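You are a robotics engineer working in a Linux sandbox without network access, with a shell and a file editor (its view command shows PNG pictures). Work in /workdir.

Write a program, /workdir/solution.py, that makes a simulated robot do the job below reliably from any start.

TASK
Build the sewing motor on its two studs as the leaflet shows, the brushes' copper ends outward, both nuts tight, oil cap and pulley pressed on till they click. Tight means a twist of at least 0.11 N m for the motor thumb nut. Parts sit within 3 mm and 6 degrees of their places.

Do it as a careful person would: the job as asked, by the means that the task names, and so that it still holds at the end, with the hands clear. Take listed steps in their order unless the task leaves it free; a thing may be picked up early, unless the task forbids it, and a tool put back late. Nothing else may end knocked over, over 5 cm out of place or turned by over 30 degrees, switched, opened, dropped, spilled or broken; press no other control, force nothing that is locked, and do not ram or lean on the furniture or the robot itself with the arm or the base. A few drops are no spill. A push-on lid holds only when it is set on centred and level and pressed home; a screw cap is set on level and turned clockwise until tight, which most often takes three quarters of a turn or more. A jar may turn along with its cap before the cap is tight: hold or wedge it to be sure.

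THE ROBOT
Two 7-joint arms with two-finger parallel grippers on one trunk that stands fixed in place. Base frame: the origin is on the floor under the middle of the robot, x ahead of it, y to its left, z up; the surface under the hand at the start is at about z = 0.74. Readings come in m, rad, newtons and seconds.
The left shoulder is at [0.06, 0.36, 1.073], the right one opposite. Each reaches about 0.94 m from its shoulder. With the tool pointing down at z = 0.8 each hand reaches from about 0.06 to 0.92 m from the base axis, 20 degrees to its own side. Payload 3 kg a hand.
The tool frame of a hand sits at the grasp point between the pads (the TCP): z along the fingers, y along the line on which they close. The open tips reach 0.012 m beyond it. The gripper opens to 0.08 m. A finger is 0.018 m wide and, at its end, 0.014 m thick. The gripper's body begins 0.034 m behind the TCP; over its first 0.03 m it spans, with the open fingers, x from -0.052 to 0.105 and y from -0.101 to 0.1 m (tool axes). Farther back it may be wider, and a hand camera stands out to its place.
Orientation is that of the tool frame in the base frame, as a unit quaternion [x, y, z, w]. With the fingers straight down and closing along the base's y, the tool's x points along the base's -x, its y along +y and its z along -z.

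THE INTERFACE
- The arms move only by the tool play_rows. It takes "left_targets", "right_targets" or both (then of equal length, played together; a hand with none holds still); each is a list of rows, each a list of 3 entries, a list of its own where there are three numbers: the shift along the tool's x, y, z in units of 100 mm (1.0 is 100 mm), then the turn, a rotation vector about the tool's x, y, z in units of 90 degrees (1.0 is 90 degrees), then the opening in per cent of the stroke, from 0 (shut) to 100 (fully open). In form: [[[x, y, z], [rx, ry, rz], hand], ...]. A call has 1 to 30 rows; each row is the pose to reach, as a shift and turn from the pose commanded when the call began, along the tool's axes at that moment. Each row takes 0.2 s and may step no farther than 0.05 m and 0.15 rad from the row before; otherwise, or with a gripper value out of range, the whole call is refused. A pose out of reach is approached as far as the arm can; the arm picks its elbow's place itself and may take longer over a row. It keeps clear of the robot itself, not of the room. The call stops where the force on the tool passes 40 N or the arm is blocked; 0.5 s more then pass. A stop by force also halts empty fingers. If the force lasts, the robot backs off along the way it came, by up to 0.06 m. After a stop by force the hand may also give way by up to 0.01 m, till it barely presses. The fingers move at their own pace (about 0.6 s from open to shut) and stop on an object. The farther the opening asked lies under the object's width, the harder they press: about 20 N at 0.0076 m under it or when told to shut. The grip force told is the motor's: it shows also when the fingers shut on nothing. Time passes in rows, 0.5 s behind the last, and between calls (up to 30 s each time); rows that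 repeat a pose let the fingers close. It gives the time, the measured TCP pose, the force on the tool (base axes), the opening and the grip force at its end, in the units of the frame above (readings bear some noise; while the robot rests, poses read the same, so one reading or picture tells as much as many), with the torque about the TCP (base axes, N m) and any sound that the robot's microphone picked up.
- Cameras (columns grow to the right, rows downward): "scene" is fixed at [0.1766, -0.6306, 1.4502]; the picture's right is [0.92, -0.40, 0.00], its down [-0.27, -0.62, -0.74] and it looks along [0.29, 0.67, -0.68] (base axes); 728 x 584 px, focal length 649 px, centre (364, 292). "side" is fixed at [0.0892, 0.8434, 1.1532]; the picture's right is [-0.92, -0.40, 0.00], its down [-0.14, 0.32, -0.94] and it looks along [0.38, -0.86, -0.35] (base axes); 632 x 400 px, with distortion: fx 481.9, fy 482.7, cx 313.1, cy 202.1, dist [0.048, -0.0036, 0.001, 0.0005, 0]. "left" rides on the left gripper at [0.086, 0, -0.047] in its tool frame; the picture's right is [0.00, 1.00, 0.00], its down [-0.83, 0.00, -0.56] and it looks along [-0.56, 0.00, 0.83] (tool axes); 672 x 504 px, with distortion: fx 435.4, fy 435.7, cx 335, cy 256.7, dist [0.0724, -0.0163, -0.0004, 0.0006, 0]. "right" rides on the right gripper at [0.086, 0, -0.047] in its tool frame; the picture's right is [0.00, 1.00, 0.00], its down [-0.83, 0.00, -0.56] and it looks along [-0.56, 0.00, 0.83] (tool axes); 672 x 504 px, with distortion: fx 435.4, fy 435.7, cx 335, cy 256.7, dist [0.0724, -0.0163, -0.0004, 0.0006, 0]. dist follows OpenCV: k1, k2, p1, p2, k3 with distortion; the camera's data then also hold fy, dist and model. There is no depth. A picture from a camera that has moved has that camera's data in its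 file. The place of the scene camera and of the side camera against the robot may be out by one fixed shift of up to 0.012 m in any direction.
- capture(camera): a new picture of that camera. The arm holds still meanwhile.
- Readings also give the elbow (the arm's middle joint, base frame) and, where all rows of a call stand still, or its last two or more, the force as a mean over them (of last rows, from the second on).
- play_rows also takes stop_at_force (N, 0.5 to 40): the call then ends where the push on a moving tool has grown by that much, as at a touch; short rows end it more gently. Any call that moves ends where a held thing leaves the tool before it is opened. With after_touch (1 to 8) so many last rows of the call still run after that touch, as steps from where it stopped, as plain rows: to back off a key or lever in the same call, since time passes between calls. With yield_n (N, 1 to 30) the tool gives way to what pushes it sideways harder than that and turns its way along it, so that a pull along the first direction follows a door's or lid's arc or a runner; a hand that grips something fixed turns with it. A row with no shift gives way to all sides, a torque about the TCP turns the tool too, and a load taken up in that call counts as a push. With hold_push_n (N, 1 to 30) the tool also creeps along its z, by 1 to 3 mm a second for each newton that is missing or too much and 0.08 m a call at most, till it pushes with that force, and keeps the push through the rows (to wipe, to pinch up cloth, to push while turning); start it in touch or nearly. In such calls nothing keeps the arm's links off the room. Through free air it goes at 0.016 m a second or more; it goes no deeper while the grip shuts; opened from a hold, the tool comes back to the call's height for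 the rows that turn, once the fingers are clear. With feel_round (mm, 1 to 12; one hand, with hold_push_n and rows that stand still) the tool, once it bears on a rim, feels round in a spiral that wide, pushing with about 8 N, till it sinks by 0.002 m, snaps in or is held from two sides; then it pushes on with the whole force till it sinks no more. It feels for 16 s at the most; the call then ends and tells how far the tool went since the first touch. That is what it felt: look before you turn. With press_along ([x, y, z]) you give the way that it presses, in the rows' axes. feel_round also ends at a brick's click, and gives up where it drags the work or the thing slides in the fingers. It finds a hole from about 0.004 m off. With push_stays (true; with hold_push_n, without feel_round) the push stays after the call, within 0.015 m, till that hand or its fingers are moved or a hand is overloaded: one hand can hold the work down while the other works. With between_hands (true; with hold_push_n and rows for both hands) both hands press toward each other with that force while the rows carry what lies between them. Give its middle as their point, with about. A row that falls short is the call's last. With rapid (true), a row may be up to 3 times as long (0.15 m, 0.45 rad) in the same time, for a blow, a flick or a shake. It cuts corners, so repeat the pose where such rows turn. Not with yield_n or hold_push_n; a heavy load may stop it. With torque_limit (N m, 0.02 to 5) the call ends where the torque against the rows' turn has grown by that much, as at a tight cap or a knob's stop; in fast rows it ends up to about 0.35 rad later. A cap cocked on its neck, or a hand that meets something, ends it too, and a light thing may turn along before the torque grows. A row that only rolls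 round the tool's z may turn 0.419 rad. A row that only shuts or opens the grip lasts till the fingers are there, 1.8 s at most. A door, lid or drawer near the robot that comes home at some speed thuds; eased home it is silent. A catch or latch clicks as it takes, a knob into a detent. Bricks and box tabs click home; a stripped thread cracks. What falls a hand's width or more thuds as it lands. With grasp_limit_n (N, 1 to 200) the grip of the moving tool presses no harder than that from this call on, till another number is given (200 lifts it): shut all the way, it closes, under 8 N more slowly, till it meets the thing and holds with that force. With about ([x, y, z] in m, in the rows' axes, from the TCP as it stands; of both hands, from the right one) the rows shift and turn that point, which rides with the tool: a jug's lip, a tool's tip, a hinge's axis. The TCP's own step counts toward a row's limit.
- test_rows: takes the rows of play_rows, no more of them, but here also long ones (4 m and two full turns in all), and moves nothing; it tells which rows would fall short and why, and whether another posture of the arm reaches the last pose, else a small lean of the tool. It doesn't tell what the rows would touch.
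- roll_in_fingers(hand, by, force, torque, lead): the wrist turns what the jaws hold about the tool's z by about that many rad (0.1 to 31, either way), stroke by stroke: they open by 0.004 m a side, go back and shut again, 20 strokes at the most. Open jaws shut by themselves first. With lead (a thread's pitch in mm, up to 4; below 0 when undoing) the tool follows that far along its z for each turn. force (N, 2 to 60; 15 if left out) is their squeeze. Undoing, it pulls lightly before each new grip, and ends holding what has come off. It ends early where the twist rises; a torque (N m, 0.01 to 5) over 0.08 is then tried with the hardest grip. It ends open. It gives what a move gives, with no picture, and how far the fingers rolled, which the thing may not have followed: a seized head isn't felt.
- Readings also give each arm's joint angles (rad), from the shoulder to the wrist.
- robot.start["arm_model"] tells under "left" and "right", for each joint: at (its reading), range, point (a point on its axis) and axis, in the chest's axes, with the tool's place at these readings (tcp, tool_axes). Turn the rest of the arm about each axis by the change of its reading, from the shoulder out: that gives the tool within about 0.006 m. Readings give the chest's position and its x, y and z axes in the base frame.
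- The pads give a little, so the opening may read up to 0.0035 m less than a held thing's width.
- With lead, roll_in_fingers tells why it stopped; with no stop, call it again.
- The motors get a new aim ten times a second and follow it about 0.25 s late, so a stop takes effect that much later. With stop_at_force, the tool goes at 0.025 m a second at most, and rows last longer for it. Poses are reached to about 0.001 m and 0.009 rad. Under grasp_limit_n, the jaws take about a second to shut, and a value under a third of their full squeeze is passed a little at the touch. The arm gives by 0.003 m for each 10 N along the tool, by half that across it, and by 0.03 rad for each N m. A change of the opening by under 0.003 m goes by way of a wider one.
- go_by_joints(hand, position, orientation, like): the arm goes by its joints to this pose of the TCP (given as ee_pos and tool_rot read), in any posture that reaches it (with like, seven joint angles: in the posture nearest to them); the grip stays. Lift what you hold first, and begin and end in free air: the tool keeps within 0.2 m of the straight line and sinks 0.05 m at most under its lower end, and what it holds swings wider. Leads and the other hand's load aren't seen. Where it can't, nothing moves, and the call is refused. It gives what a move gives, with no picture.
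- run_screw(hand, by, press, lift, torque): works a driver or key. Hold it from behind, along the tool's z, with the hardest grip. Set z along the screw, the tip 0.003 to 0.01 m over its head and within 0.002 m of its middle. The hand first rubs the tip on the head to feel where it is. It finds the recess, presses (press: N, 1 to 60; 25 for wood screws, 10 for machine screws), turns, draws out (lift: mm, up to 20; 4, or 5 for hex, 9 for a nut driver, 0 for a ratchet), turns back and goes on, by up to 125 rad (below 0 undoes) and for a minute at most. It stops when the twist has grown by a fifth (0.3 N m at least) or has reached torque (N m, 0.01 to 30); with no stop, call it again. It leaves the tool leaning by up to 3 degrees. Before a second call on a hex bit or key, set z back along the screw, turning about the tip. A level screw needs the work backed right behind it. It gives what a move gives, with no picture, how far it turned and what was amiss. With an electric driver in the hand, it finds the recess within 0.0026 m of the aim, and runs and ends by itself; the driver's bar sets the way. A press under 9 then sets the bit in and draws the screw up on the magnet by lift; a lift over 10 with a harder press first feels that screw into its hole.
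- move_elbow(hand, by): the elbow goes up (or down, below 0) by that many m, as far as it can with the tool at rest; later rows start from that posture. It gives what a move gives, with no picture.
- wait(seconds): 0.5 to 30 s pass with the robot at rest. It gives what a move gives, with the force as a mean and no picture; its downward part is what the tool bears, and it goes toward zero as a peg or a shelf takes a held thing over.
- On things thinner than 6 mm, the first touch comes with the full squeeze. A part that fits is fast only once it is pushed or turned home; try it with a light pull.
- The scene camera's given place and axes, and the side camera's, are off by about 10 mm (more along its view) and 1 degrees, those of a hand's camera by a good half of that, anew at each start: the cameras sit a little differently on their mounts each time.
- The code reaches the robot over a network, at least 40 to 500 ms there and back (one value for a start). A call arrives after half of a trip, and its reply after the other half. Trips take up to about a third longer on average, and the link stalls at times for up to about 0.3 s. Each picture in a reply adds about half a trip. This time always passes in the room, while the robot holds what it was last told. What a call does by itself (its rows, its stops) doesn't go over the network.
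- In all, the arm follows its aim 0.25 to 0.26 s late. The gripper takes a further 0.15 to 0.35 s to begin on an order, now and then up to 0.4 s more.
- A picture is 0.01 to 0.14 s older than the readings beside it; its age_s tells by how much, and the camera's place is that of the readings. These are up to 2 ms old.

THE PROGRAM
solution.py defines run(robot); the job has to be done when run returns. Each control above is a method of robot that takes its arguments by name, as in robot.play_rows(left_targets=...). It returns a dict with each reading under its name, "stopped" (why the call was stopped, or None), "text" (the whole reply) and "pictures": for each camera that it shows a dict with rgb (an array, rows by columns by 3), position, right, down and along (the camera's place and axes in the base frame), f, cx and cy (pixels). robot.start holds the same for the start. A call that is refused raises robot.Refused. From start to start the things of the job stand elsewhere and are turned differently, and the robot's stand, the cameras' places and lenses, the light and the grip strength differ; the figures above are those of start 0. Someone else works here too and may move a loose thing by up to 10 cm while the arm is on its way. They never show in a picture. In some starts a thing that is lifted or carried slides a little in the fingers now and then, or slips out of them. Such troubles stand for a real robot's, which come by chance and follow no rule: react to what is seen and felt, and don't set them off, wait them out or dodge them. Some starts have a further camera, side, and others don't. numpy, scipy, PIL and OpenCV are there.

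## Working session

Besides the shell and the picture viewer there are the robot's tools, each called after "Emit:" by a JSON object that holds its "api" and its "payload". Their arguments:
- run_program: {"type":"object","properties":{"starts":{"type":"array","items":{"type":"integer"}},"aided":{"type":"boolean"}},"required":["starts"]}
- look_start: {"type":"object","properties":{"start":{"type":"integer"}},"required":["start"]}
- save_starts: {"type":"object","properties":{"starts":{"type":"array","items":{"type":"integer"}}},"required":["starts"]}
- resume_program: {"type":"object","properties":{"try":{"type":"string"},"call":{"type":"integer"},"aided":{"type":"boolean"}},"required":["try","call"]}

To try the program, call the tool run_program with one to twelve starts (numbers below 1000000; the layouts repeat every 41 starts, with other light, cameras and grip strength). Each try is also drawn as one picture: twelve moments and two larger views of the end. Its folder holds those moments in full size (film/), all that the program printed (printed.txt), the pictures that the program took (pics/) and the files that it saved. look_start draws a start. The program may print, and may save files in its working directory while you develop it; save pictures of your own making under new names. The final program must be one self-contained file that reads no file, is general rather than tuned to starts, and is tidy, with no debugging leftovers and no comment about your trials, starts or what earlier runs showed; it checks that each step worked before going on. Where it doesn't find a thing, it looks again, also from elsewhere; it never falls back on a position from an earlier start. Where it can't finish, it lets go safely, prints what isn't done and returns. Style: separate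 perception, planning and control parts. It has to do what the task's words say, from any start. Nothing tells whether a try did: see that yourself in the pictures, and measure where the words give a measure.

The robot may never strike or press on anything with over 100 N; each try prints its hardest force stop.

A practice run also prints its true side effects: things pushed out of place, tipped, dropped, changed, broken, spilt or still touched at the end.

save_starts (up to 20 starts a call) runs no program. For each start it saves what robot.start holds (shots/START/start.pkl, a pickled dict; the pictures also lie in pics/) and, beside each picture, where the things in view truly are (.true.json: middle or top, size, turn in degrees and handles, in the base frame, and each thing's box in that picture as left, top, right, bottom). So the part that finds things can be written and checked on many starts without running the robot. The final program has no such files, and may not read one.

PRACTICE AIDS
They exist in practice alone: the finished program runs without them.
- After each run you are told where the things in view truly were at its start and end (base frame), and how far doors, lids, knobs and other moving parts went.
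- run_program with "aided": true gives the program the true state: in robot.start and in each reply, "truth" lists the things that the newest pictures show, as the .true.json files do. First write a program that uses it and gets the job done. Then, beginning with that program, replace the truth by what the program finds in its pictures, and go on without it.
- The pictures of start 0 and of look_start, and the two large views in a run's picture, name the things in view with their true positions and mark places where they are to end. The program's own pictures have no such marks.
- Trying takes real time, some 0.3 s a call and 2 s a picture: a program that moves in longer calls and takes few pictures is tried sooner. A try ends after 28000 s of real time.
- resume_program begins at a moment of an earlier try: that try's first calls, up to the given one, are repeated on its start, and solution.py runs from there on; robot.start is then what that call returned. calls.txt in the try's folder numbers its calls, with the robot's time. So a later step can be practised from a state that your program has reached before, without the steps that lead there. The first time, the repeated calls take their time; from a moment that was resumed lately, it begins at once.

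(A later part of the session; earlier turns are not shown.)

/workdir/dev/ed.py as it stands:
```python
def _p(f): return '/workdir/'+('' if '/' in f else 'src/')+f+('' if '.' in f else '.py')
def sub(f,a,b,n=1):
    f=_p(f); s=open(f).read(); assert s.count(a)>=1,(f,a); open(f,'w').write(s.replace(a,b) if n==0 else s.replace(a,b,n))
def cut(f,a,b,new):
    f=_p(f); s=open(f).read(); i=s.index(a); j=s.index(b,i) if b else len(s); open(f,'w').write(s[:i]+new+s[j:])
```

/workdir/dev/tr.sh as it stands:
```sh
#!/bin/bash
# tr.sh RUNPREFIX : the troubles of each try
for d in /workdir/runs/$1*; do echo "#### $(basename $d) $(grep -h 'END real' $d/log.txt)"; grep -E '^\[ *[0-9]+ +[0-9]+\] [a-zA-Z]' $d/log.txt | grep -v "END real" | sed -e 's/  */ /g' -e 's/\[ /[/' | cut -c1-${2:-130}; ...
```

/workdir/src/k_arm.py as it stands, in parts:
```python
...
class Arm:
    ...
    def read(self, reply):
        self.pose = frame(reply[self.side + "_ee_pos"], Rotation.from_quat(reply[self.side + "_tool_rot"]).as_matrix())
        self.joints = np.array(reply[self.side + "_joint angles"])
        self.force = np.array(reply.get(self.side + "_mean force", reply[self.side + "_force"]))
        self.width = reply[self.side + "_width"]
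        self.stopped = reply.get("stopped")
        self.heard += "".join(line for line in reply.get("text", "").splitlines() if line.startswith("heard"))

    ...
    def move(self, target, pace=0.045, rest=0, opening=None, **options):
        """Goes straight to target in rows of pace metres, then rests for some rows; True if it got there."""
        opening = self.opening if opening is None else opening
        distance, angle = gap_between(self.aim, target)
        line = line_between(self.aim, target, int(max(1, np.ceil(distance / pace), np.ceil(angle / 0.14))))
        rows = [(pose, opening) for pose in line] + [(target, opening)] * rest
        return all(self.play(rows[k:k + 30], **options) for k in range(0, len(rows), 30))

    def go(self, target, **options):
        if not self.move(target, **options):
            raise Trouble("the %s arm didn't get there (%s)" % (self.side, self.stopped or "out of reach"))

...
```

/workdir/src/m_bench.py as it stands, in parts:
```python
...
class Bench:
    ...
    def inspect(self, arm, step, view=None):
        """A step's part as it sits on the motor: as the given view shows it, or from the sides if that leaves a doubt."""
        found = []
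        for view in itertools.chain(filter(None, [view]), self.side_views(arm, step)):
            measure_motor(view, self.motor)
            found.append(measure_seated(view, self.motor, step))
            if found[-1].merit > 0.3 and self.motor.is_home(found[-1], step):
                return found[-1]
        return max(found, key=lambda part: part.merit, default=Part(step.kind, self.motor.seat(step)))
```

```bash
cd /workdir; cat src/e3_track.py; sed -n 1,40p src/a_head.py
```

```text
# ======================================================================================
# Perception: keeping track of what is known
# ======================================================================================

GRIPPED_SPREAD = np.array([0.02 * MM, 0.2 * MM, 1 * MM, 0.05 * DEG, 0.05 * DEG, 0.1 * DEG])
SEATED_SPREAD = np.array([0.3 * MM, 0.3 * MM, 3 * MM, 2 * DEG, 2 * DEG, 2 * DEG])
SLID_SPREAD = np.array([5 * MM, 0.2 * MM, 3 * MM, 0.2 * DEG, 8 * DEG, 0.3 * DEG])
LEANING_SPREAD = np.array([4 * MM, 4 * MM, 0.1 * MM, 4 * DEG, 4 * DEG, 0.1 * DEG])
SHAFT_END = Kind("shaft end", [Lathe([(0, 108, 0), (3.1, 108, 0), (3.1, 120.6), (1.9, 122), (0, 122)])], ["steel"])


def screens_for(room, part):
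    """The parts that may hide some of this one."""
    return [other for other in room.parts if other is not part and other.kind is not EMPTY_PEG
            and np.linalg.norm(other.middle - part.middle) < other.shape.radius + part.shape.radius + 0.03]


def refit(views, part, reach, screens=(), spread=FLAT_SPREAD):
    """The part, at its own height, where the views show it within reach of its known place; with the merit of that."""
    near = sorted(seen_in(views, part.middle), key=lambda view: -view.scale_at(part.middle))[:3] or views[:1]
    pose = shifted(part.pose, slid(near[0], part.shape, part.pose, reach)[1] - part.middle) if reach else part.pose
    found = Part(part.kind, fit(near, part.shape, pose, spread, screens=screens), part.on_peg, part.sure)
    found.merit = merit_of(near, found, screens)
    return found


def find_base(room, views, known=()):
    """The motor's base, from single views whose cameras need not be calibrated."""
    found = []
    for spot, view in likely_spots(BASE, busy_spots(room, views, known))[:10]:
        found += filter(None, [best_at(room, [view], BASE, spot, view, [])])
        if any(sighting.merit > SURE for sighting in found):
            break
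    return best_of(found, LIKELY)


def find_pegged(room, views):
    """The parts on the board's own pegs; the board's pose is made to suit them."""
    places = np.array([place for _, place in PEGS]) * MM
    parts = [refit(views, Part(kind, room.board @ frame(place), on_peg=True), 0.006) for (kind, _), place in zip(PEGS, places)]
    seen = apply(inverse(room.board), [part.pose[:3, 3] for part in parts])
    good = np.array([part.merit > 0.35 for part in parts]) & (np.linalg.norm(seen - places, axis=1) < 0.008)
    if good.sum() >= 3:
        a, b = places[good] - places[good].mean(0), seen[good] - seen[good].mean(0)
        change = upright((0, 0, 0), np.arctan2(np.cross(a, b)[:, 2].sum(), np.sum(a[:, :2] * b[:, :2])))
        room.board = room.board @ shifted(change, (seen[good].mean(0) - apply(change, places[good].mean(0))) * [1, 1, 0])
    return [part if ok else Part(part.kind, room.board @ frame(place), on_peg=True) for part, place, ok in zip(parts, places, good)]


def resight(room, view, part):
    """A part as a close view shows it, about where and as it is known to lie; None if the view doesn't bear that out."""
    if part.kind is ARMATURE and part.on_peg:
        pivot = room.berths[0].pose[:3, 3] + Z * STAND_DEPTH
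        leans = [0 * X] + [turn(Z * bearing) @ X * lean for lean in np.array([3, 6, 9, 12]) * DEG
                           for bearing in np.arange(0, 6.2, min(0.8, 3 * DEG / lean))]
        poses = [frame(pivot, turn(lean)) @ frame(Z * -STAND_DEPTH) for lean in leans]
        poses.sort(key=lambda pose: -Outline.sketch(view, part.shape, pose).slide(pose, 2)[1])
        found = [refit([view], Part(ARMATURE, pose, on_peg=True), 0, spread=LEANING_SPREAD) for pose in poses[:4]]
    else:
        found = [refit([view], part, reach, screens_for(room, part)) for reach in (0.002, 0.006)]
    return best_of(found, FAIR)


def identify(room, views, kinds, part):
    """What close views from several sides show at a part's place: it may be a look-alike, or lie another way."""
    screens, reach = screens_for(room, part), max(0.016, 0.6 * part.shape.radius)
    found = best_of(best_at(room, views, kind, part.middle, view, screens, reach) for kind in kinds for view in views)
    if len(views) > 2 and not best_of([found], SURE):
        found = best_of([found] + [tumbled_at(room, views, kind, part.middle, screens) for kind in kinds])
    return best_of([found], FAIR)


def find_tumbled(room, views, kind, known):
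    """A part of a kind that leans on something or lies on the motor's base; None if the views show none."""
    tried, found = [], None
    for masks in (known, [part for part in known if part.kind is not BASE]):
        most = len(tried) + 3
        for spot, _ in likely_spots(kind, busy_spots(room, views, masks)):
            if len(tried) < most and all(np.linalg.norm(spot - other) > 0.012 + 0.4 * kind.shape.radius for other in tried):
                tried.append(spot)
                found = best_of([found, tumbled_at(room, views, kind, spot, known)], (FAIR + SURE) / 2)
            if best_of([found], SURE):
                return found
    return found


def slide_between(shape, A, B):
    """How far a shape's middle shifts and its axis turns from one pose to another."""
    return np.linalg.norm(apply(A, shape.middle) - apply(B, shape.middle)), np.arccos(np.clip(A[:3, 2] @ B[:3, 2], -1, 1))


def risen(view, kind, in_hand, screens=()):
    """A held part's pose in the tool frame, moved up or down to where the view shows it."""
    across = unit(view.tool[:3, 1] * [1, 1, 0])
    axes = np.c_[np.cross(across, Z), across, Z]
    starts = [shifted(view.tool @ in_hand, Z * rise * MM) for rise in (0.3, 1.5, -0.9)]
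    found = [Part(kind, fit([view], kind.shape, start, GRIPPED_SPREAD, axes, screens)) for start in starts]
    return inverse(view.tool) @ max(found, key=lambda part: edge_merit([view], part, screens)).pose


def measure_gripped(view, part, askew):
    """How a part that has just been gripped, and still lies on the ground, sits in the tool frame."""
    in_hand = inverse(view.tool) @ part.pose
    if askew:
        return in_hand
    across = inverse(in_hand)[:3, 1]
    if part.kind.period:
        across = across * [1, 1, 0] if abs(across[2]) < 0.5 else across
        square = np.eye(3)[np.abs(across).argmax()] * np.sign(across[np.abs(across).argmax()])
        across = square if across @ square > np.cos(8 * DEG) else across
    else:
        across = across * [1, 1, 0]
    middle = apply(in_hand, part.shape.middle)
    R = swing(in_hand[:3, :3] @ across, Y) @ in_hand[:3, :3]
    return risen(view, part.kind, frame(middle * [1, 0, 1] - R @ part.shape.middle, R))


def measure_load(view, load, screens=()):
    """How a held part sits in the tool frame: as before, unless the view shows that it has slid."""
    def rated(in_hand):
        return edge_merit([view], Part(load.kind, view.tool @ in_hand), screens), in_hand

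    def fitted(start):
        pose = fit([view], load.shape, view.tool @ start, SLID_SPREAD, view.tool[:3, :3], screens, (6, 4, 3, 2))
        return rated(inverse(view.tool) @ pose)

    kept = rated(load.in_hand)
    if kept[0] > 0.55:
        return load.in_hand
    starts = [frame([x, 0, z], turn(Y * pitch * DEG)) @ load.in_hand
              for x in np.arange(-6, 6.1, 2) * MM for z in np.arange(-2, 10.1, 2) * MM for pitch in (-16, -8, 0, 8, 16)]
    edges = Outline.of(view, load.shape, view.tool @ load.in_hand, screens, 120)
    starts.sort(key=lambda start: -edges.slide(view.tool @ start, 2)[1])
    merit, in_hand = max(map(fitted, [load.in_hand] + starts[:5]), key=lambda result: result[0])
    moved = np.linalg.norm(edges.placed(view.tool @ in_hand)[0] - edges.placed(view.tool @ load.in_hand)[0], axis=1)
    if merit < max(kept[0] + 0.12, 0.3) or moved.mean() < 1.5:
        return load.in_hand
    sunk = rated(risen(view, load.kind, load.in_hand, screens))
    return sunk[1] if moved.mean() < 4 and sunk[0] > merit - 0.06 else in_hand


def held_part(view, load):
    return [Part(load.kind, view.tool @ load.in_hand)] if load else []


def measure_motor(view, motor, load=None):
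    """Sets the motor to where a view shows its base; False if the view doesn't show it near its known place."""
    screens = [part for part in motor.parts[1:] if part.shape.radius > 0.016] + held_part(view, load)
    found = [refit([view], motor.base, reach, screens) for reach in (0, 0.012)]
    merit, _, base = max((edge_merit([view], base, screens), -k, base) for k, base in enumerate(found))
    if merit > 0.3:
        motor.move_to(frame([*base.pose[:2, 3], BOARD_Z], turn(Z * yaw_of(base.pose))))
    return merit > 0.3


def measure_plate(view, motor, load):
    """Sets the brush plate, which has play on the studs, to where a view shows it."""
    plate = motor.last(PLATE)
    found = refit([view], plate, 0, [motor.base] + held_part(view, load))
    if found.merit > 0.3 and gap_between(found.pose, plate.pose)[0] < 0.002:
        plate.pose = found.pose


def measure_shaft(view, motor, load=None):
    """Sets the armature's lean to where a view shows the end of its shaft."""
    armature = motor.last(ARMATURE)
    foot = motor.base.pose @ frame(Z * 27 * MM)
    end = refit([view], Part(SHAFT_END, foot), 0.0025, held_part(view, load))
    if end.merit > 0.3 and gap_between(end.pose, foot)[0] < 0.0035:
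        armature.pose = frame(foot[:3, 3], swing(Z, end.middle - foot[:3, 3]) @ foot[:3, :3])


def measure_seated(view, motor, step):
    """The part of a step, as a view shows it at or over its seat."""
    seat = motor.way_in(step)
    rises = [0, *np.arange(2 * MM, min(step.entry - seat[2, 3], 0.04) + 2 * MM, 2.5 * MM)]
    found = [Part(step.kind, shifted(seat, Z * rise)) for rise in rises]
    found[1:] = sorted(found[1:], key=lambda part: -Outline.of(view, part.shape, part.pose, most=120).slide(part.pose, 3)[1])[:3]
    found = [refit([view], part, 0, motor.parts, SEATED_SPREAD) for part in found]
    return max(found, key=lambda part: part.merit + 0.04 * (part is found[0]))
"""Builds the sewing motor on its two studs, in the order of the leaflet.

Sections: geometry (frames and part shapes), perception (pictures, finding and measuring parts),
planning (reach and clearance), control (arm moves) and the job itself.
Lengths are in metres; the part drawings are in millimetres.
"""
import functools
import heapq
import itertools

import cv2
import numpy as np
from scipy import ndimage, optimize
from scipy.spatial.transform import Rotation

MM = 0.001
DEG = np.pi / 180
TABLE_Z = 0.740
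BOARD_Z = 0.752
X, Y, Z = np.eye(3)


class Trouble(Exception):
    """A step went wrong in a way that a new attempt may cure; round place, things may no longer lie as they did."""

    def __init__(self, text, place=None):
        super().__init__(text)
        self.place = place


class Slipped(Trouble):
    """A held part has left the fingers."""


def first(options):
    return next(filter(None, options), None)
```

```bash
cd /workdir; cat src/c_kit.py
```

```text
# ======================================================================================
# The hand, the bench and the parts
# ======================================================================================

FULL_OPENING, FINGER_TIP = 0.08, 0.012
BOARD_HALF = np.array([0.153, 0.399])
BOARD_GREEN = np.array([88, 120, 95])
LEAFLET_HALF, LEAFLET_LEAN, LEAFLET_TOP = 0.2125, 22 * DEG, 1.02
BIN_FRONT, BIN_SIDE, BIN_TOP = 0.075, 0.405, 0.8005
TABLE_FRONT, TABLE_HALF = -0.2, 0.8
SHOULDERS = np.array([[0.06, 0.36], [0.06, -0.36]])
STUD = 26.5
STUD_TOP = BOARD_Z + 0.146
LOWEST_BETWEEN_STUDS = BOARD_Z + 0.0585
STROKE = 100 * DEG
STAND_DEPTH = 12 * MM

# Each colour is a line between two tints (log red / green, log blue / green), from shade to shine.
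PALETTE = {"board": [(-0.33, -0.24), (-0.26, -0.18)], "table": [(0.17, -0.25), (0.27, -0.36)],
           "dark": [(0.02, 0.02), (-0.12, -0.08)], "steel": [(0.02, 0.02), (-0.14, -0.1)],
           "cream": [(0, -0.03), (0.05, -0.16)], "brass": [(0.02, -0.3), (0.5, -1.15)],
           "resin": [(0.15, -0.03), (0.6, -0.28)], "copper": [(0.36, -0.36), (0.65, -0.85)],
           "red": [(0.55, -0.05), (1, -0.1)], "blue": [(-0.14, 0.22), (-0.35, 0.55)]}


def hand_boxes(opening, load=None):
    """The hand and its load (points) as boxes in the tool frame (n x 2 x 3); the first three are a finger, and y counts both ways."""
    if load is not None:
        return np.vstack([hand_boxes(opening), [[load.min(0) * [1, 0, 1], [load[:, 0].max(), np.abs(load[:, 1]).max(), load[:, 2].max()]]]])
    h = opening / 2 / MM
    return MM * np.array([[(-9.5, h, -5), (9.5, h + 14.5, 12.2)],
                          [(-10.5, h, -14), (10.5, h + 20.5, -5)],
                          [(-12, h, -34), (12, h + 26, -14)],
                          [(-23, 0, -90), (23, 104, -32)],
                          [(-55, 0, -85), (-23, 19, -42)],
                          [(78, 0, -95), (108, 17, -50)],
                          [(60, 0, -95), (114, 17, -60)],
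                          [(23, 0, -105), (60, 9, -74)],
                          [(-39, 0, -110), (39, 39, -86)],
                          [(-52, 0, -200), (52, 52, -104)]])


def box_corners(boxes):
    picks = np.array(list(itertools.product((0, 1), repeat=3)))
    corners = np.where(picks, boxes[:, None, 1], boxes[:, None, 0]).reshape(-1, 3)
    return np.vstack([corners, corners * [1, -1, 1]])


def housing(z, x=(-35, 35), bores=(), inset=0.0):
    """A slice of the motor's outline: a disc with two flats."""
    return Block(x, (inset - 26.9, 26.9 - inset), z, 33.9 - inset, bores)


def cheeks(z, gap, hole=None):
    return [housing(z, sorted((s * gap, s * 35)), [(s * STUD, 0, hole, z[1] - z[0])] if hole else []) for s in (1, -1)]


def bores(middle, depth):
    return [(0, 0, middle, depth), (STUD, 0, 3.15, depth), (-STUD, 0, 3.15, depth)]


def tube(outer, inner, height):
    return Lathe([(inner, 0), (outer, 0), (outer, height), (inner, height)])


def brush_holder(s):
    return ([Block(sorted((t * 3.8, t * 5.8)), sorted((s * 9.8, s * 27)), (2.7, 6.7)) for t in (1, -1)]
            + [Block((-3.8, 3.8), sorted((s * 25.3, s * 27)), (2.7, 6.7)),
               Block((-3.8, 3.8), sorted((s * 9.8, s * 11.2)), (2.7, 5.2))])


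def coil(s):
    return [Block(sorted((t * 8, t * 14)), sorted((s * 16, s * 22)), (41.5, 47.5), plain=True) for t in (1, -1)] + [
        Block((-8, 8), sorted((s * 19.5, s * 24.5)), (41.5, 47.5), plain=True)]


UP, DOWN = np.eye(3), turn(Y * np.pi)
ON_X, ON_X_TOO, ON_Y = turn(Y * np.pi / 2), turn(Y * -np.pi / 2), turn(X * -np.pi / 2)


class Kind:
    """A sort of part: its shape and colours, the ways it may lie, and the turn after which it looks the same."""

    def __init__(self, name, solids, colours, rests=(UP,), period=0.0):
        self.name, self.shape, self.colours, self.rests, self.period = name, Shape(*solids), colours, rests, period


BASE = Kind("motor base", [Block((-54.3, 54.3), (-44.3, 44.3), (0.3, 21.6)), housing((21.6, 31.6), bores=[(0, 0, 8.5, 6.1)]),
                           *cheeks((31.6, 41.8), 19.2),
                           *[Lathe([(0, 41.8), (2.4, 41.8), (2.4, 144.8, 0), (1.6, 146), (0, 146)], (x, 0))
                             for x in (STUD, -STUD)]], ["dark", "steel"], period=np.pi)
BUSH = Kind("bearing bush", [Lathe([(3.9, 2.2), (4.85, 0), (7, 0), (7.95, 1.1), (7.95, 12.9), (7, 14), (4.85, 14), (3.9, 11.8)])],
            ["brass"], (UP, ON_X))
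WICK = Kind("oil wick", [tube(14, 8.5, 6.8)], ["cream"])
PLATE = Kind("brush plate", [housing((0, 2.7), bores=[(0, 0, 9.4, 2.7)]), *cheeks((2.7, 15.9), 19.1, 3),
                             *brush_holder(1), *brush_holder(-1)], ["resin", "brass"], (UP, DOWN, ON_Y), np.pi)
BRUSH = Kind("carbon brush", [Block((-2.9, 2.9), (5.2, 7.9), (0, 11.8)),
                              Prism([(5.2, 0), (5.2, 11.8), (-7.8, 11.8), (-7.8, 3.3), (-5.3, 3.3), (-5.3, 0)], 2.9)],
             ["dark", "copper"], (UP, ON_X, ON_X_TOO, DOWN), 2 * np.pi)
COPPER_END = MM * np.array([(x, 6.55, z) for x in (-1.5, 0, 1.5) for z in (-0.1, 11.9)]
                           + [(x, 6.55, z) for x in (-3, 3) for z in (4, 6, 8, 10)])
FIELD = Kind("field stack", [housing((0, 41.5), bores=bores(18.3, 41.5)), *coil(1), *coil(-1)], ["dark", "copper"],
             (UP, ON_Y), np.pi)
ARMATURE = Kind("armature", [Lathe([(0, 0), (1.9, 0), (3.1, 1.5, 0), (3.1, 12), (5.2, 12), (7.8, 18.9), (7.8, 30), (15.4, 34, 0),
                                    (16.9, 38), (16.9, 67), (13.3, 73.2, 0), (5.4, 75), (5.4, 78), (3.1, 78), (3.1, 120.5, 0),
                                    (1.9, 122), (0, 122)])], ["dark", "steel", "copper"], (ON_X,))
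FAN = Kind("fan", [Lathe([(3.4, 0), (19.8, 0, 0), (19.8, 0.9), (6.45, 0.9, 0), (6.45, 8.5), (3.4, 8.5)])], ["cream"], (UP, DOWN))
WASHER = Kind("thrust washer", [tube(7.95, 3.4, 3.5)], ["red"])
SHIELD = Kind("upper shield", [housing((19.2, 24.6), bores=bores(8.7, 5.4), inset=0.3), *cheeks((0, 19.2), 20.8)], ["dark"],
              (UP, DOWN, ON_Y), np.pi)
CAP = Kind("oil cap", [Lathe([(15.4, 0), (16.9, 0), (16.9, 7.5), (16, 10), (4, 10), (4, 8.5), (15.4, 8.5)])], ["steel"],
           (UP, DOWN, ON_X))
SLEEVE = Kind("stud sleeve", [tube(5.85, 2.85, 9.9)], ["blue"], (UP, ON_X))
NUT = Kind("thumb nut", [Lathe([(2.75, 0.8, 0), (3.4, 0), (5.35, 0), (5.35, 4.9), (8.9, 4.9), (8.9, 12.8), (7.9, 13.9), (2.75, 13.9)])],
           ["brass"], (UP, DOWN, ON_X))
PULLEY = Kind("pulley", [Lathe([(0, 11, 0), (3.2, 11, 0), (3.2, 1.2), (4.3, 0), (10.95, 0), (10.95, 2), (6.85, 5), (6.85, 7.1, 0),
                                (10.95, 10), (10.95, 14.2), (9.5, 15.8), (0, 15.8)])], ["steel"], (UP, DOWN, ON_X))
STAND = Kind("armature stand", [Lathe([(3.8, 0), (20, 0), (20, 14), (3.8, 14)])], ["table"])
EMPTY_PEG = Kind("empty peg", [Lathe([(0, 0), (12, 0), (12, 9), (3, 9), (3, 20), (0, 20)])], ["table"])

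# What sits on the board's own pegs: where, and how high its underside is (board frame, mm).
PEGS = [(FAN, (-15, -125, 6)), (WASHER, (-15, -195, 9)), (WICK, (-95, 186, 6)), (WICK, (-95, -186, 6)),
        (SLEEVE, (-95, -250, 4)), (SLEEVE, (-95, -310, 4)), (STAND, (40, 255, 0))]
LOOSE = [FIELD, PLATE, SHIELD, ARMATURE, CAP, PULLEY, NUT, NUT, BUSH, BUSH, BRUSH, BRUSH]


def look_alikes(kind):
    return next((group for group in ([BUSH, NUT], [CAP, PULLEY]) if kind in group), [kind])


class Part:
    """One thing of a kind, with its pose in the base frame. Unless it is sure, it needs a closer look before it is taken."""

    def __init__(self, kind, pose, on_peg=False, sure=False):
        self.kind, self.shape, self.pose, self.on_peg = kind, kind.shape, pose, on_peg
        self.merit, self.sure = 0.0, sure or on_peg

    @property
    def middle(self):
        return apply(self.pose, self.shape.middle)

    @property
    def top(self):
        return apply(self.pose, self.shape.points)[:, 2].max()

    @property
    def footprint(self):
        """How far it reaches from its middle, seen from above."""
        return np.linalg.norm((apply(self.pose, self.shape.points) - self.middle)[:, :2], axis=1).max()


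def turned_like(part, pose):
    """A part's pose, turned about its own axis as near to the given one as its symmetry allows."""
    change, period = yaw_of(inverse(part.pose) @ pose), part.kind.period
    return part.pose @ upright((0, 0, 0), np.round(change / period) * period if period else change)


class Step:
    """One part of the leaflet, with heights in millimetres over the board.

    seat is where its underside belongs, and entry how high that is when it begins to slip over or into something.
    The fingertips hold it tips over its underside, and lead ahead of the tool's middle, which keeps the hand off the studs.
    They press on its top with an opening of straddle, and it has to be lined up within play.
    """

    def __init__(self, name, kind, seat, entry, tips, straddle, yaw=0, lead=0, width=0, play=0.6):
        self.name, self.kind, self.seat, self.entry = name, kind, upright(np.array(seat) * MM, yaw * DEG), BOARD_Z + entry * MM
        self.tips, self.straddle, self.lead, self.width, self.play = np.array([tips, straddle, lead, width, play]) * MM
        self.over_shaft = entry > 148


STEPS = [Step("lower bush", BUSH, (0, 0, 25), 31.6, 9.5, 0, lead=1, play=0.28),
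         Step("lower wick", WICK, (0, 0, 31.6), 39, 2.3, 18, lead=1, play=0.4),
         Step("brush plate", PLATE, (0, 0, 42), 146, 1.2, 20, lead=1),
         Step("first brush", BRUSH, (0, 17, 44.8), 48.7, 5.5, 0, lead=1, play=0.3),
         Step("second brush", BRUSH, (0, -17, 44.8), 48.7, 5.5, 0, yaw=180, lead=1, play=0.3),
         Step("field stack", FIELD, (0, 0, 58), 146, 22, 38, lead=1),
         Step("armature", ARMATURE, (0, 0, 27), 100, 99, 0, width=6.2),
         Step("fan", FAN, (0, 0, 104.8), 149, 0.5, 9),
         Step("thrust washer", WASHER, (0, 0, 113.6), 149, 0.3, 9),
         Step("upper shield", SHIELD, (0, 0, 100), 146, 13, 20),
         Step("upper bush", BUSH, (0, 0, 118.5), 149, 8, 9),
         Step("upper wick", WICK, (0, 0, 125), 132.5, 1.2, 18),
         Step("oil cap", CAP, (0, 0, 125), 149, 2.5, 12),
         Step("first sleeve", SLEEVE, (STUD, 0, 125), 146, 3, 7.5),
         Step("second sleeve", SLEEVE, (-STUD, 0, 125), 146, 3, 7.5),
         Step("first nut", NUT, (STUD, 0, 135), 146, 5, 7.5),
         Step("second nut", NUT, (-STUD, 0, 135), 146, 5, 7.5),
         Step("pulley", PULLEY, (0, 0, 137), 149, 6, 0)]


class Motor:
    """The base and what has been fitted on it."""

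    def __init__(self, base):
        self.base, self.parts = base, [base]

    def last(self, kind):
        return [part for part in self.parts if part.kind is kind][-1]

    def seat(self, step):
        return self.base.pose @ step.seat

    def way_in(self, step):
        """The seat, moved to where the part stands that guides this one in."""
        seat = self.seat(step)
        if step.kind is BRUSH:
            return self.last(PLATE).pose @ frame(Z * (BOARD_Z - self.last(PLATE).pose[2, 3])) @ step.seat
        if step.kind is WICK:
            seat[:2, 3] = self.last(BUSH).middle[:2]
        if step.over_shaft:
            seat[:2, 3] = apply(self.last(ARMATURE).pose, Z * ARMATURE.shape.high[2])[:2]
        return seat

    def is_home(self, part, step):
        return part.pose[2, 3] - self.seat(step)[2, 3] < 2.5 * MM and tilt_of(part.pose) < 8 * DEG

    def move_to(self, pose):
        change = pose @ inverse(self.base.pose)
        for part in self.parts[1:]:
            part.pose = change @ part.pose
        self.base.pose = pose
```

```bash
cd /workdir; python - <<'E'
exec(open('/workdir/dev/ed.py').read())
sub('src/m_bench.py','if found[-1].merit > 0.3 and self.motor.is_home','if found[-1].merit > 0.36 and self.motor.is_home')
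sub('src/k_arm.py','''        if not self.move(target, **options):
            raise''','''        if not self.move(target, **options) and (self.stopped or not self.move(target, **options)):
            raise''')
E
grep -h -B1 "slipped out" runs/03[5678]_*/log.txt | grep -v "^--" | sed -e 's/  */ /g' | cut -c1-110 | paste - - | sed -e 's/F \[[^]]*\] T \[[^]]*\]//' | cut -c1-170; cat src/h_route.py
```

```text
[ 319 467] . go_by_joints z137.6  stopped (left hand): the held thing left 	[ 320 468] second brush: the carbon brush slipped out
[ 287 469] . play_rows z55.7  stopped in row 3 (left hand): the held thing l	[ 288 470] first sleeve: the stud sleeve slipped out
[ 323 547] . go_by_joints z107.8  heard: thud	[ 324 548] first sleeve: the stud sleeve slipped out
[ 780 1395] . play_rows z71.7  stopped in row 1 (left hand): the held th	[ 781 1397] field stack: the field stack slipped out
[ 152 250] . go_by_joints z108.3  stopped (left hand): the held thing lef	[ 153 252] field stack: the field stack slipped out
[1257 2017] gripped w33.7 in hand [-44.2 -0. 28.4] vs [-44.1 -0.2 28.6] m0.64 grip 32.7 truth-[ 0.2 0. -0.1] t	[1259 2020] armature: the armature slipped out
[ 252 499] > set_down	[ 254 502] armature: the armature slipped out
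[ 754 1505] . play_rows z108.6  stopped in row 2 (left hand): the held thi	[ 755 1506] upper shield: the upper shield slipped out
[ 310 478] . go_by_joints z182.7  stopped (left hand): the held thing 	[ 311 479] second brush: the carbon brush slipped out
[ 786 1166] . go_by_joints z160.1  stopped (left hand): the held thing le	[ 787 1168] first nut: the thumb nut slipped out
[ 303 444] > set_down	[ 305 446] armature: the armature slipped out
[ 272 446] . go_by_joints z182.6  stopped (left hand): the held thing left	[ 273 448] field stack: the field stack slipped out
[ 337 608] . go_by_joints z199.1  stopped (left hand): the held thing left	[ 338 609] field stack: the field stack slipped out
[ 619 946] . go_by_joints z181.4  stopped (right hand): the held thing left	[ 620 948] oil cap: the oil cap slipped out
[ 152 275] . play_rows z107.9  stopped in row 2 (right hand): the held thing	[ 153 276] brush plate: the brush plate slipped out
[ 242 409] gripped w15.1 in hand [ 0.9 -0.2 16.9] vs [ 0.9 -0.6 17.1] m0.40 grip 22.6 truth-[ 0.6 -0.5 -0.1] t	[ 244 412] first brush: the carbon brush slipped out
[ 829 1266] gripped w17.1 in hand [ 0.3 -0. 16.2] vs [ 0.3 -0.4 16.7] m0.62 grip 23.2 	[ 831 1269] first nut: the thumb nut slipped out
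[ 241 359] . go_by_joints z181.6  stopped (left hand): the held thing le	[ 242 360] first brush: the carbon brush slipped out
[ 363 512] > set_down	[ 368 518] field stack: the field stack slipped out
[ 428 599] gripped w5.5 in hand [-89. -0. 22.9] vs [-89. -0.6 22.7] m0.48 grip 23.5 truth-[0.6 0. 0.3] tilt90	[ 430 602] armature: the armature slipped out
[1000 1434] gripped w16.9 in hand [ 0.2 -0. 16.4] vs [ 0.2 -0.7 17.1] m0.60 grip 24.0 	[1002 1436] second nut: the thumb nut slipped out
[ 341 566] . play_rows z176.5  stopped in row 3 (left hand): the held thing	[ 342 568] armature: the armature slipped out
[ 260 342] . go_by_joints z180.7  stopped (left hand): the held thing lef	[ 261 344] second brush: the carbon brush slipped out
[ 455 573] . play_rows z111.5  stopped in row 1 (left hand): the held t	[ 456 574] upper shield: the upper shield slipped out
[ 503 628] gripped w14.8 in hand [ 0.6 -0. 20.6] vs [ 0.6 -0.3 20.7] m0.60 grip 33.7 truth-[-0.4 -0.1 -0.1] ti	[ 506 633] upper bush: the bearing bush slipped out
[ 613 827] > set_down	[ 617 833] first sleeve: the stud sleeve slipped out
[ 642 868] . go_by_joints z188.4  stopped (left hand): the held thing left t	[ 643 870] first sleeve: the stud sleeve slipped out
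[ 342 518] gripped w33.5 in hand [-44.2 0.1 28.9] vs [-44. 0.4 29.2] m0.51 grip 32.3 truth-[-0.2 -0.1 -0.2] ti	[ 344 521] armature: the armature slipped out
[ 254 383] . go_by_joints z189.7  stopped (left hand): the held thing 	[ 255 385] second brush: the carbon brush slipped out
[ 337 564] . go_by_joints z291.6  stopped (left hand): the held thing lef	[ 338 566] armature: the armature slipped out
[ 195 339] . play_rows z53.3  stopped in row 3 (right hand): the held thi	[ 196 340] brush plate: the brush plate slipped out
[ 842 1325] . go_by_joints z189.2  stopped (right hand): the held thing lef	[ 843 1326] second sleeve: the stud sleeve slipped out


# ======================================================================================
# Planning: routes and looks
# ======================================================================================

def line_between(A, B, count):
    """Poses evenly spread from A (left out) to B."""
    step = np.r_[B[:3, 3] - A[:3, 3], turn_vector(B[:3, :3] @ A[:3, :3].T)]
    return np.array([nudged(A, step * k / count) for k in range(1, count + 1)])


def nearest_on(path, pose):
    """The pose on a path of poses that is most like the given one."""
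    fine = [path[0]] + [between for A, B in zip(path, path[1:]) for between in line_between(A, B, 24)]
    return min(fine, key=lambda other: np.linalg.norm((other - pose)[:3] * [0.05, 0.05, 0.05, 1]))


def dislike(arm, poses):
    """An extra cost for the poses at which the arm has failed before, and a smaller one for others at those places."""
    cost = np.zeros(len(poses))
    for missed in arm.missed:
        apart = np.linalg.norm((poses - missed)[:, :3], axis=1)
        cost += (apart[:, 3] < 0.03) * (2 + 3 * (apart[:, :3].max(1) < 0.5))
    return cost


def swing_is_clear(room, arm, start, end):
    """Whether the arm can go by its joints from one posture to another."""
    Q = start + np.linspace(0, 1, 8 + int(12 * np.abs(end - start).max()))[:, None] * (end - start)
    poses = arm.chain.tools(Q)
    path = poses[:, :3, 3]
    chord = unit(path[-1] - path[0])
    along = np.clip((path - path[0]) @ chord, 0, np.linalg.norm(path[-1] - path[0]))
    if np.linalg.norm(path - path[0] - along[:, None] * chord, axis=1).max() > 0.17 or path[:, 2].min() < min(path[0, 2], path[-1, 2]) - 0.04:
        return False
    lowest = (box_corners(hand_boxes(arm.span, arm.load_points)) @ poses[:, 2, :3].T + path[:, 2]).min(0)
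    under_way = np.minimum(*(np.linalg.norm((path - path[k])[:, :2], axis=1) for k in (0, -1))) > 0.02
    if np.any(under_way & (lowest < BOARD_Z + 0.058)):
        return False
    gap = room.hand_gap(poses, arm.span, arm.load_points)
    least = np.clip(gap[[0, -1]] - 0.001, [-0.002, 0], 0.004) if lowest.min() > BOARD_Z + 0.1 else [0.004, 0.004]
    if np.any(gap < np.minimum(0.02, (least + 0.04 * np.abs(Q[:, None] - [start, end]).max(2)).min(1))):
        return False
    gap = room.arm_gap(arm.chain, Q)
    return gap.min() > min(0, gap[0] - 0.002)


def postures_over(arm, point):
    """Postures with the hand upright and high over a point, the easiest first."""
    Q, cost = arm.chain.postures(np.array([frame([*point[:2], 1.06], grip_axes(heading)) for heading in ANY_HEADING]), arm.joints)
    return list(Q[np.argsort(cost)[:np.isfinite(cost).sum()]])


def ways_up(room, arm, pose, posture):
    """The pose itself, and poses over it that the arm reaches from there in a straight line; each with its posture."""
    outward = unit((pose[:3, 3] - arm.chain.pivots[0]) * [1, 1, 0])
    found = [(pose, posture)]
    for rise in np.array([0.86, 0.895, 0.93, 0.99, 1.06, 1.13]) - pose[2, 3]:
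        for reach in (0, 0.05, -0.05, 0.1) if rise > 0.01 else ():
            line = line_between(pose, shifted(pose, Z * rise + reach * outward), 10 if reach else 4)
            Q, ok = arm.chain.follows(line, posture)
            gap = room.hand_gap(np.array([pose, *line]), arm.span, arm.load_points) if ok.all() else None
            if ok.all() and gap.min() > min(0.002, gap[0] - 0.002):
                found.append((line[-1], Q[-1]))
                break
    return found


def plan_route(room, arm, goal, posture):
    """Legs to the goal: (pose, None) goes straight, (pose, posture) goes by the joints."""
    def legs(up, down, via=()):
        return [(up[0], None)] * (up is not ups[0]) + list(via) + [down] + [(goal, None)] * (down is not downs[0])

    def effort(pair):
        heights = [end[0][2, 3] * (end is not ends[0]) for end, ends in zip(pair, (ups, downs))]
        return round(max(heights), 3), sum(heights)

    ups, downs = ways_up(room, arm, arm.aim, arm.joints), ways_up(room, arm, goal, posture)
    for up, down in sorted(itertools.product(ups, downs), key=effort):
        if swing_is_clear(room, arm, up[1], down[1]):
            return legs(up, down)
    middles = [(ups[-1][1] + downs[-1][1]) / 2 - lift * np.eye(7)[1] for lift in (0, 0.12, 0.25)]
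    for via in middles + postures_over(arm, arm.aim[:3, 3]) + postures_over(arm, goal[:3, 3]):
        up = first(up for up in ups if swing_is_clear(room, arm, up[1], via))
        down = up and first(down for down in downs if swing_is_clear(room, arm, via, down[1]))
        if down:
            return legs(up, down, [(arm.chain.tools(via[None])[0], via)])
    raise Trouble("no clear way for the %s arm" % arm.side)


def pose_that_sees(point, distance, heading, slant):
    """The tool pose whose camera sees point from distance, looking slant away from straight down."""
    R = grip_axes(heading, CAMERA_PITCH - slant)
    return frame(point - R @ (CAMERA_MOUNT[:3, 3] + distance * CAMERA_MOUNT[:3, 2]), R)


def open_sides(room, part, distance, slant, views):
    """The headings from which a slanted look shows most of a part, and sides of it that the views don't show yet."""
    headings, core, merits = np.arange(0, 360, 30) * DEG, apply(part.pose, part.shape.core[::2]), []
    for heading in headings:
        eye = (pose_that_sees(part.middle, distance, heading, slant) @ CAMERA_MOUNT)[:3, 3]
        shown = in_sight(eye, core, screens_for(room, part))
        lines = shown[:, None] + np.geomspace(0.02, 1, 12)[:, None] * (eye - shown)[:, None]
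        alike = max([unit(eye - part.middle) @ unit(view.eye - part.middle) for view in views], default=0)
        merits.append(np.sum(room.headroom(lines).min(1, initial=1) > -0.003) / len(core) - 2.5 * max(alike - 0.55, 0))
    return headings[np.array(merits) > max(merits) - 0.15]


def first_clear(room, arm, poses, costs, margin=0.015):
    """The cheapest of the poses that the arm reaches with room to spare: (cost, pose, posture) or None."""
    poses = np.array(poses)
    Q, cost = arm.chain.postures(poses, arm.joints)
    cost = cost + costs + dislike(arm, poses)
    for k in np.argsort(cost)[:np.isfinite(cost).sum()]:
        if room.hand_gap(poses[k:k + 1], arm.span, arm.load_points)[0] > margin and room.arm_gap(arm.chain, Q[k:k + 1])[0] > 0.005:
            return cost[k], poses[k], Q[k]
    return None


def plan_look(room, arm, point, distance, headings, slant=0.0):
    """A look at point, as near to the wish as the arm allows: (cost, pose, posture) or None."""
    for turns, slants, backs in (((0,), (0,), (0,)), ((0, -25, 25), (0, -15, 15), (0, 0.04)),
                                 ((0, -50, 50, -90, 90, 135, -135, 180), (0, -20, 20, 35), (0, 0.05, 0.12))):
        options = list(itertools.product(headings, turns, slants, backs))
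        poses = [pose_that_sees(point, distance + back, heading + t * DEG, slant + s * DEG) for heading, t, s, back in options]
        found = first_clear(room, arm, poses, [abs(t) / 25 + abs(s) / 12 + back / 0.04 for _, t, s, back in options])
        if found:
            return found
    return None
```

```bash
cd /workdir; cat src/g_room.py; bash dev/tr.sh 038_start283; bash dev/tr.sh 038_start248; bash dev/tr.sh 038_start269
```

```text
# ======================================================================================
# Planning: clearance
# ======================================================================================

COLUMN, ARMS_APART = 0.105, 0.215


def polyline(*corners):
    return np.vstack([np.linspace(a, b, int(np.linalg.norm(np.subtract(a, b)) / 0.002)) for a, b in zip(corners, corners[1:])])


# The upper edges of the board and of the bins at its ends, in the board's frame.
RIMS = np.vstack([polyline(*[(*BOARD_HALF * corner, 0) for corner in [(1, 1), (1, -1), (-1, -1), (-1, 1), (1, 1)]])]
                 + [polyline(*[(BIN_FRONT + x, s * (BIN_SIDE + y), BIN_TOP - BOARD_Z) for x, y in [(0.25, 0), (0.01, 0), (0, 0.01), (0, 0.25)]])
                    for s in (1, -1)])


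def box_gap(boxes, points):
    """How far the nearest of the points (tool frame) stays outside the boxes."""
    x, y, z = points[:, 0], np.abs(points[:, 1]), points[:, 2]
    (x0, y0, z0), (x1, y1, z1) = boxes.astype(points.dtype).transpose(1, 2, 0)[..., None]
    out = np.maximum(np.maximum(x0 - x, x - x1), np.maximum(z0 - z, z - z1))
    return np.maximum(out, np.maximum(np.where(y0 > 0, y0, -1) - y, y - y1)).min(initial=np.inf)


class Room:
    """The board, the leaflet behind it, the space left to the bins and the walls, and the parts known so far."""

    def __init__(self):
        self.board = None
        self.leaflet = None
        self.parts = []
        self.berths = []

    def set_stand(self, stand):
        """The first of the berths, where parts sit on something of the board's own, is that of the armature in its stand."""
        self.berths.insert(0, Part(ARMATURE, stand.pose @ frame(Z * (stand.shape.high[2] - STAND_DEPTH)), on_peg=True))

    def lift(self, part):
        """Takes a part out of the room; the peg that it sat on stays."""
        self.parts.remove(part)
        if part.on_peg and part.kind is not ARMATURE:
            self.parts.append(Part(EMPTY_PEG, frame([*part.pose[:2, 3], BOARD_Z]), on_peg=True))
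            self.berths.append(part)

    def put_back(self, part):
        """Enters a part that sits in its berth again."""
        self.parts = [other for other in self.parts if other.kind is not EMPTY_PEG
                      or np.linalg.norm(other.middle - part.middle) > 0.02] + [part]

    def board_gap(self, points):
        """How far points lie outside the board's outline (below 0: within)."""
        return (np.abs(apply(inverse(self.board), points)[..., :2]) - BOARD_HALF).max(-1)

    def may_hold(self, point):
        """Whether a loose part may lie there."""
        return self.board_gap(point) < 0.11 and apply(inverse(self.board), point)[0] > TABLE_FRONT

    def parking(self, side):
        """Where the hand of that side (1: left) waits."""
        middle = 0 if self.board is None else side * self.board[1, 3]
        return np.array([0.35, side * min(0.66, middle + TABLE_HALF - 0.125), 1.13])

    def floor(self, points, spread=0.0):
        return np.where(self.board_gap(points) < spread, BOARD_Z, TABLE_Z)

    def edge_hinge(self, point):
        """The axis about which a thing at point tips off the nearest edge of the board."""
        local = apply(inverse(self.board), point)[:2]
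        edge = np.argmax(np.abs(local) - BOARD_HALF)
        return np.cross(Z, self.board[:3, edge] * np.sign(local[edge]))

    def rest_pose(self, shape, R, xy, level=None):
        """The pose of a shape that is turned by R and set down with its middle over xy."""
        place = np.array([*xy[:2], 0])
        place[2] = (level or self.floor(place)) - ((shape.points - shape.middle) @ R[2]).min()
        return frame(place - R @ shape.middle, R)

    def leaflet_gap(self, points):
        """How far points stay from the leaflet; while that isn't measured, it is given all the room it may need."""
        if self.leaflet is None:
            foot, half = self.board @ frame(X * (BOARD_HALF[0] + 0.01)), BOARD_HALF[1]
        else:
            foot, half = self.leaflet, LEAFLET_HALF
        local, z = apply(inverse(foot), points), points[..., 2]
        before = (z - TABLE_Z) * np.sin(LEAFLET_LEAN) - local[..., 0] * np.cos(LEAFLET_LEAN)
        return np.maximum(np.maximum(before, np.abs(local[..., 1]) - half), z - LEAFLET_TOP)

    def headroom(self, points):
        """How far points stay from the fixed things."""
        z = points[..., 2]
        if self.board is None:
            return z - LEAFLET_TOP
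        local = apply(inverse(self.board), points)
        beyond = np.abs(local[..., 1]) - BIN_SIDE
        within = np.minimum(local[..., 0] - BIN_FRONT, beyond)
        bins = np.minimum(np.maximum(-within, z - BIN_TOP - np.clip(within - 0.025, 0, 0.04)), np.maximum(0.16 - beyond, z - BIN_TOP))
        walls = TABLE_HALF - np.abs(local[..., 1])
        return np.min([self.leaflet_gap(points) - 0.006, bins, walls, z - self.floor(points, 1.5 * MM)], axis=0)

    def points(self, near, reach, ignore=()):
        """The surface points of the parts that come within reach of any of the places near."""
        clouds = [apply(p.pose, p.shape.skin) for p in self.parts if p not in ignore
                  and np.linalg.norm(near - p.middle, axis=-1).min() < reach + p.shape.radius]
        return np.vstack(clouds + [np.zeros((0, 3))]).astype(np.float32)

    def fixed_gap(self, poses, boxes):
        """For tool poses (n x 4 x 4): the room between the boxes of the hand and the fixed things."""
        corners = box_corners(boxes) @ poses[:, :3, :3].transpose(0, 2, 1) + poses[:, None, :3, 3]
        gap = np.minimum(self.headroom(corners), np.linalg.norm(corners[:, :, None, :2] - SHOULDERS, axis=-1).min(2) - COLUMN).min(1)
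        for k in np.flatnonzero((corners[..., 2].min(1) < BIN_TOP + 0.02) & (gap > 0)):
            rims = apply(inverse(poses[k]) @ self.board, RIMS)
            gap[k] = min(gap[k], box_gap(boxes, rims[(np.abs(rims).max(1) < 0.21) & (rims[:, 2] < 0.04)]))
        return gap

    def parts_gap(self, poses, boxes, ignore=()):
        """For tool poses: the room between the boxes of the hand and the parts, up to 0.03."""
        R, p = poses[:, :3, :3].astype(np.float32), poses[:, None, :3, 3].astype(np.float32)
        points = self.points(poses[:, :3, 3] - 0.07 * poses[:, :3, 2], 0.2, ignore)
        lowest = (box_corners(boxes) @ R.transpose(0, 2, 1) + p)[..., 2].min(1)
        return np.array([min(0.03, box_gap(boxes, (points[points[:, 2] > lowest[k] - 0.03] - p[k]) @ R[k])) for k in range(len(poses))])

    def hand_gap(self, poses, opening, load=None, ignore=()):
        """For tool poses: the room round the hand and its load (points in the tool frame)."""
        boxes = hand_boxes(opening, load)
        gap = self.fixed_gap(poses, boxes)
        return np.minimum(gap, self.parts_gap(poses, boxes, ignore)) if gap.min() > -0.002 else gap

    def arm_gap(self, chain, Q, ignore=()):
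        """For postures Q: the room round the forearm and the wrist, which also keep off the other arm where it is parked."""
        centres, radii = chain.balls(Q)
        rim = centres[:, :, None] + radii[:, None, None] * unit([-Z, X - Z, X, Y - Z, -Y - Z])
        other = np.array([SHOULDERS[0] * [1, -chain.side], self.parking(-chain.side)[:2]])
        apart = np.linalg.norm(centres[:, -2:, None, :2] - other, axis=-1).min((1, 2)) - ARMS_APART
        gap = np.minimum(self.headroom(rim).min((1, 2)), apart)
        tall = self.points(centres.reshape(-1, 3), radii.max() + 0.03, ignore)[::3]
        if len(tall):
            for k in range(len(Q)):
                gap[k] = min(gap[k], (np.linalg.norm(tall[:, None] - centres[k], axis=-1) - radii).min())
        return gap
#### 038_start283 [ 960 1528] END real 1631 cpu 75
[65 128] REFUSED go_by_joints it found no way there; nothing moved {'position': array([0.26, 0.34, 0.86]), 'like': array([ 1.21, 1
[67 131] REFUSED go_by_joints it found no way there; nothing moved {'position': array([0.26, 0.34, 0.86]), 'like': array([ 1.21, 1
[68 131] REFUSED go_by_joints it found no way there; nothing moved {'position': array([0.27, 0.33, 0.84]), 'like': array([ 1.12, 0
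[70 133] REFUSED go_by_joints it found no way there; nothing moved {'position': array([0.26, 0.34, 0.86]), 'like': array([ 1.21, 1
[86 164] REFUSED go_by_joints it found no way there; nothing moved {'position': array([0.37, 0.39, 0.86]), 'like': array([-2.13, 0
[88 166] REFUSED go_by_joints it found no way there; nothing moved {'position': array([0.37, 0.39, 0.86]), 'like': array([-2.13, 0
[90 168] REFUSED go_by_joints it found no way there; nothing moved {'position': array([0.37, 0.39, 0.86]), 'like': array([-2.13, 0
[91 171] lower bush: the left arm didn't get there (out of reach)
[196 340] brush plate: the brush plate slipped out
[262 452] first brush: no clear way for the left arm
[314 533] REFUSED go_by_joints it found no way there; nothing moved {'position': array([0.26, 0.34, 0.81]), 'like': array([1.2 , 0
[316 536] REFUSED go_by_joints it found no way there; nothing moved {'position': array([0.26, 0.34, 0.81]), 'like': array([1.2 , 0
[317 536] REFUSED go_by_joints it found no way there; nothing moved {'position': array([0.26, 0.3 , 0.89]), 'like': array([1.18, 0
[319 538] REFUSED go_by_joints it found no way there; nothing moved {'position': array([0.26, 0.34, 0.81]), 'like': array([1.2 , 0
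[329 555] second brush: the fingers didn't get round the carbon brush
[338 570] REFUSED go_by_joints it found no way there; nothing moved {'position': array([0.27, 0.29, 0.85]), 'like': array([ 1.1 , 
[339 570] REFUSED go_by_joints it found no way there; nothing moved {'position': array([0.24, 0.34, 0.83]), 'like': array([ 0.97, 
[340 570] REFUSED go_by_joints it found no way there; nothing moved {'position': array([0.25, 0.35, 0.83]), 'like': array([ 0.9 , 
[342 574] REFUSED go_by_joints it found no way there; nothing moved {'position': array([0.24, 0.34, 0.83]), 'like': array([ 0.97, 
[344 576] REFUSED go_by_joints it found no way there; nothing moved {'position': array([0.27, 0.29, 0.85]), 'like': array([ 1.1 , 
[345 576] REFUSED go_by_joints it found no way there; nothing moved {'position': array([0.22, 0.32, 0.81]), 'like': array([ 0.88, 
[347 578] REFUSED go_by_joints it found no way there; nothing moved {'position': array([0.27, 0.29, 0.85]), 'like': array([ 1.1 , 
[352 585] REFUSED go_by_joints it found no way there; nothing moved {'position': array([0.26, 0.34, 0.86]), 'like': array([ 1.2 , 
[354 588] REFUSED go_by_joints it found no way there; nothing moved {'position': array([0.26, 0.34, 0.86]), 'like': array([ 1.2 , 
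[355 588] REFUSED go_by_joints it found no way there; nothing moved {'position': array([0.27, 0.32, 0.84]), 'like': array([ 1.05, 
[357 590] REFUSED go_by_joints it found no way there; nothing moved {'position': array([0.26, 0.34, 0.86]), 'like': array([ 1.2 , 
[367 605] REFUSED go_by_joints it found no way there; nothing moved {'position': array([0.26, 0.35, 0.8 ]), 'like': array([ 1.22, 
[368 605] REFUSED go_by_joints it found no way there; nothing moved {'position': array([0.26, 0.33, 0.8 ]), 'like': array([ 0.89, 
[369 605] REFUSED go_by_joints it found no way there; nothing moved {'position': array([0.26, 0.33, 0.84]), 'like': array([ 0.72, 
[371 608] REFUSED go_by_joints it found no way there; nothing moved {'position': array([0.26, 0.33, 0.8 ]), 'like': array([ 0.89, 
[373 609] REFUSED go_by_joints it found no way there; nothing moved {'position': array([0.26, 0.35, 0.8 ]), 'like': array([ 1.22, 
[375 611] REFUSED go_by_joints it found no way there; nothing moved {'position': array([0.26, 0.35, 0.8 ]), 'like': array([ 1.22, 
[387 629] second brush: the right arm didn't get there (out of reach)
[397 644] REFUSED go_by_joints it found no way there; nothing moved {'position': array([0.27, 0.29, 0.85]), 'like': array([ 1.1 , 
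[398 644] REFUSED go_by_joints it found no way there; nothing moved {'position': array([0.24, 0.34, 0.83]), 'like': array([ 0.97, 
[399 644] REFUSED go_by_joints it found no way there; nothing moved {'position': array([0.25, 0.35, 0.83]), 'like': array([ 0.91, 
[401 648] REFUSED go_by_joints it found no way there; nothing moved {'position': array([0.24, 0.34, 0.83]), 'like': array([ 0.97, 
[403 649] REFUSED go_by_joints it found no way there; nothing moved {'position': array([0.27, 0.29, 0.85]), 'like': array([ 1.1 , 
[404 649] REFUSED go_by_joints it found no way there; nothing moved {'position': array([0.23, 0.32, 0.82]), 'like': array([ 0.89, 
[406 651] REFUSED go_by_joints it found no way there; nothing moved {'position': array([0.27, 0.29, 0.85]), 'like': array([ 1.1 , 
[843 1326] second sleeve: the stud sleeve slipped out
[850 1340] second sleeve: the second sleeve isn't in its place
[959 1524] second sleeve: it isn't to be found
[960 1528] Not done: the second sleeve isn't fitted; the first nut isn't fitted; the second nut isn't fitted; the pulley isn't fit
#### 038_start248 [ 748 1026] END real 1195 cpu 53
[568 770] REFUSED go_by_joints it found no way there; nothing moved {'position': array([ 0.33, -0.39, 0.82]), 'like': array([ 1.25
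[570 771] REFUSED go_by_joints it found no way there; nothing moved {'position': array([ 0.33, -0.39, 0.82]), 'like': array([ 1.25
[572 772] REFUSED go_by_joints it found no way there; nothing moved {'position': array([ 0.33, -0.39, 0.82]), 'like': array([ 1.25
[613 827] first sleeve: the first sleeve has slid in the fingers
[617 833] first sleeve: the stud sleeve slipped out
[643 870] first sleeve: the stud sleeve slipped out
[650 883] first sleeve: the first sleeve isn't in its place
[689 948] first sleeve: the first sleeve has slid in the fingers
[730 1002] second sleeve: no way to take the stud sleeve
[734 1008] second sleeve: no way to take the stud sleeve
[737 1011] second sleeve: no way to take the stud sleeve
[740 1014] second sleeve: no way to take the stud sleeve
[743 1017] second sleeve: no way to take the stud sleeve
[746 1020] second sleeve: no way to take the stud sleeve
[748 1026] Not done: the second sleeve isn't fitted; the first nut isn't fitted; the second nut isn't fitted; the pulley isn't fit
#### 038_start269 [ 944 1657] END real 2562 cpu 55
[437 710] fan: the fan didn't go in
[944 1657] The motor is built.
```

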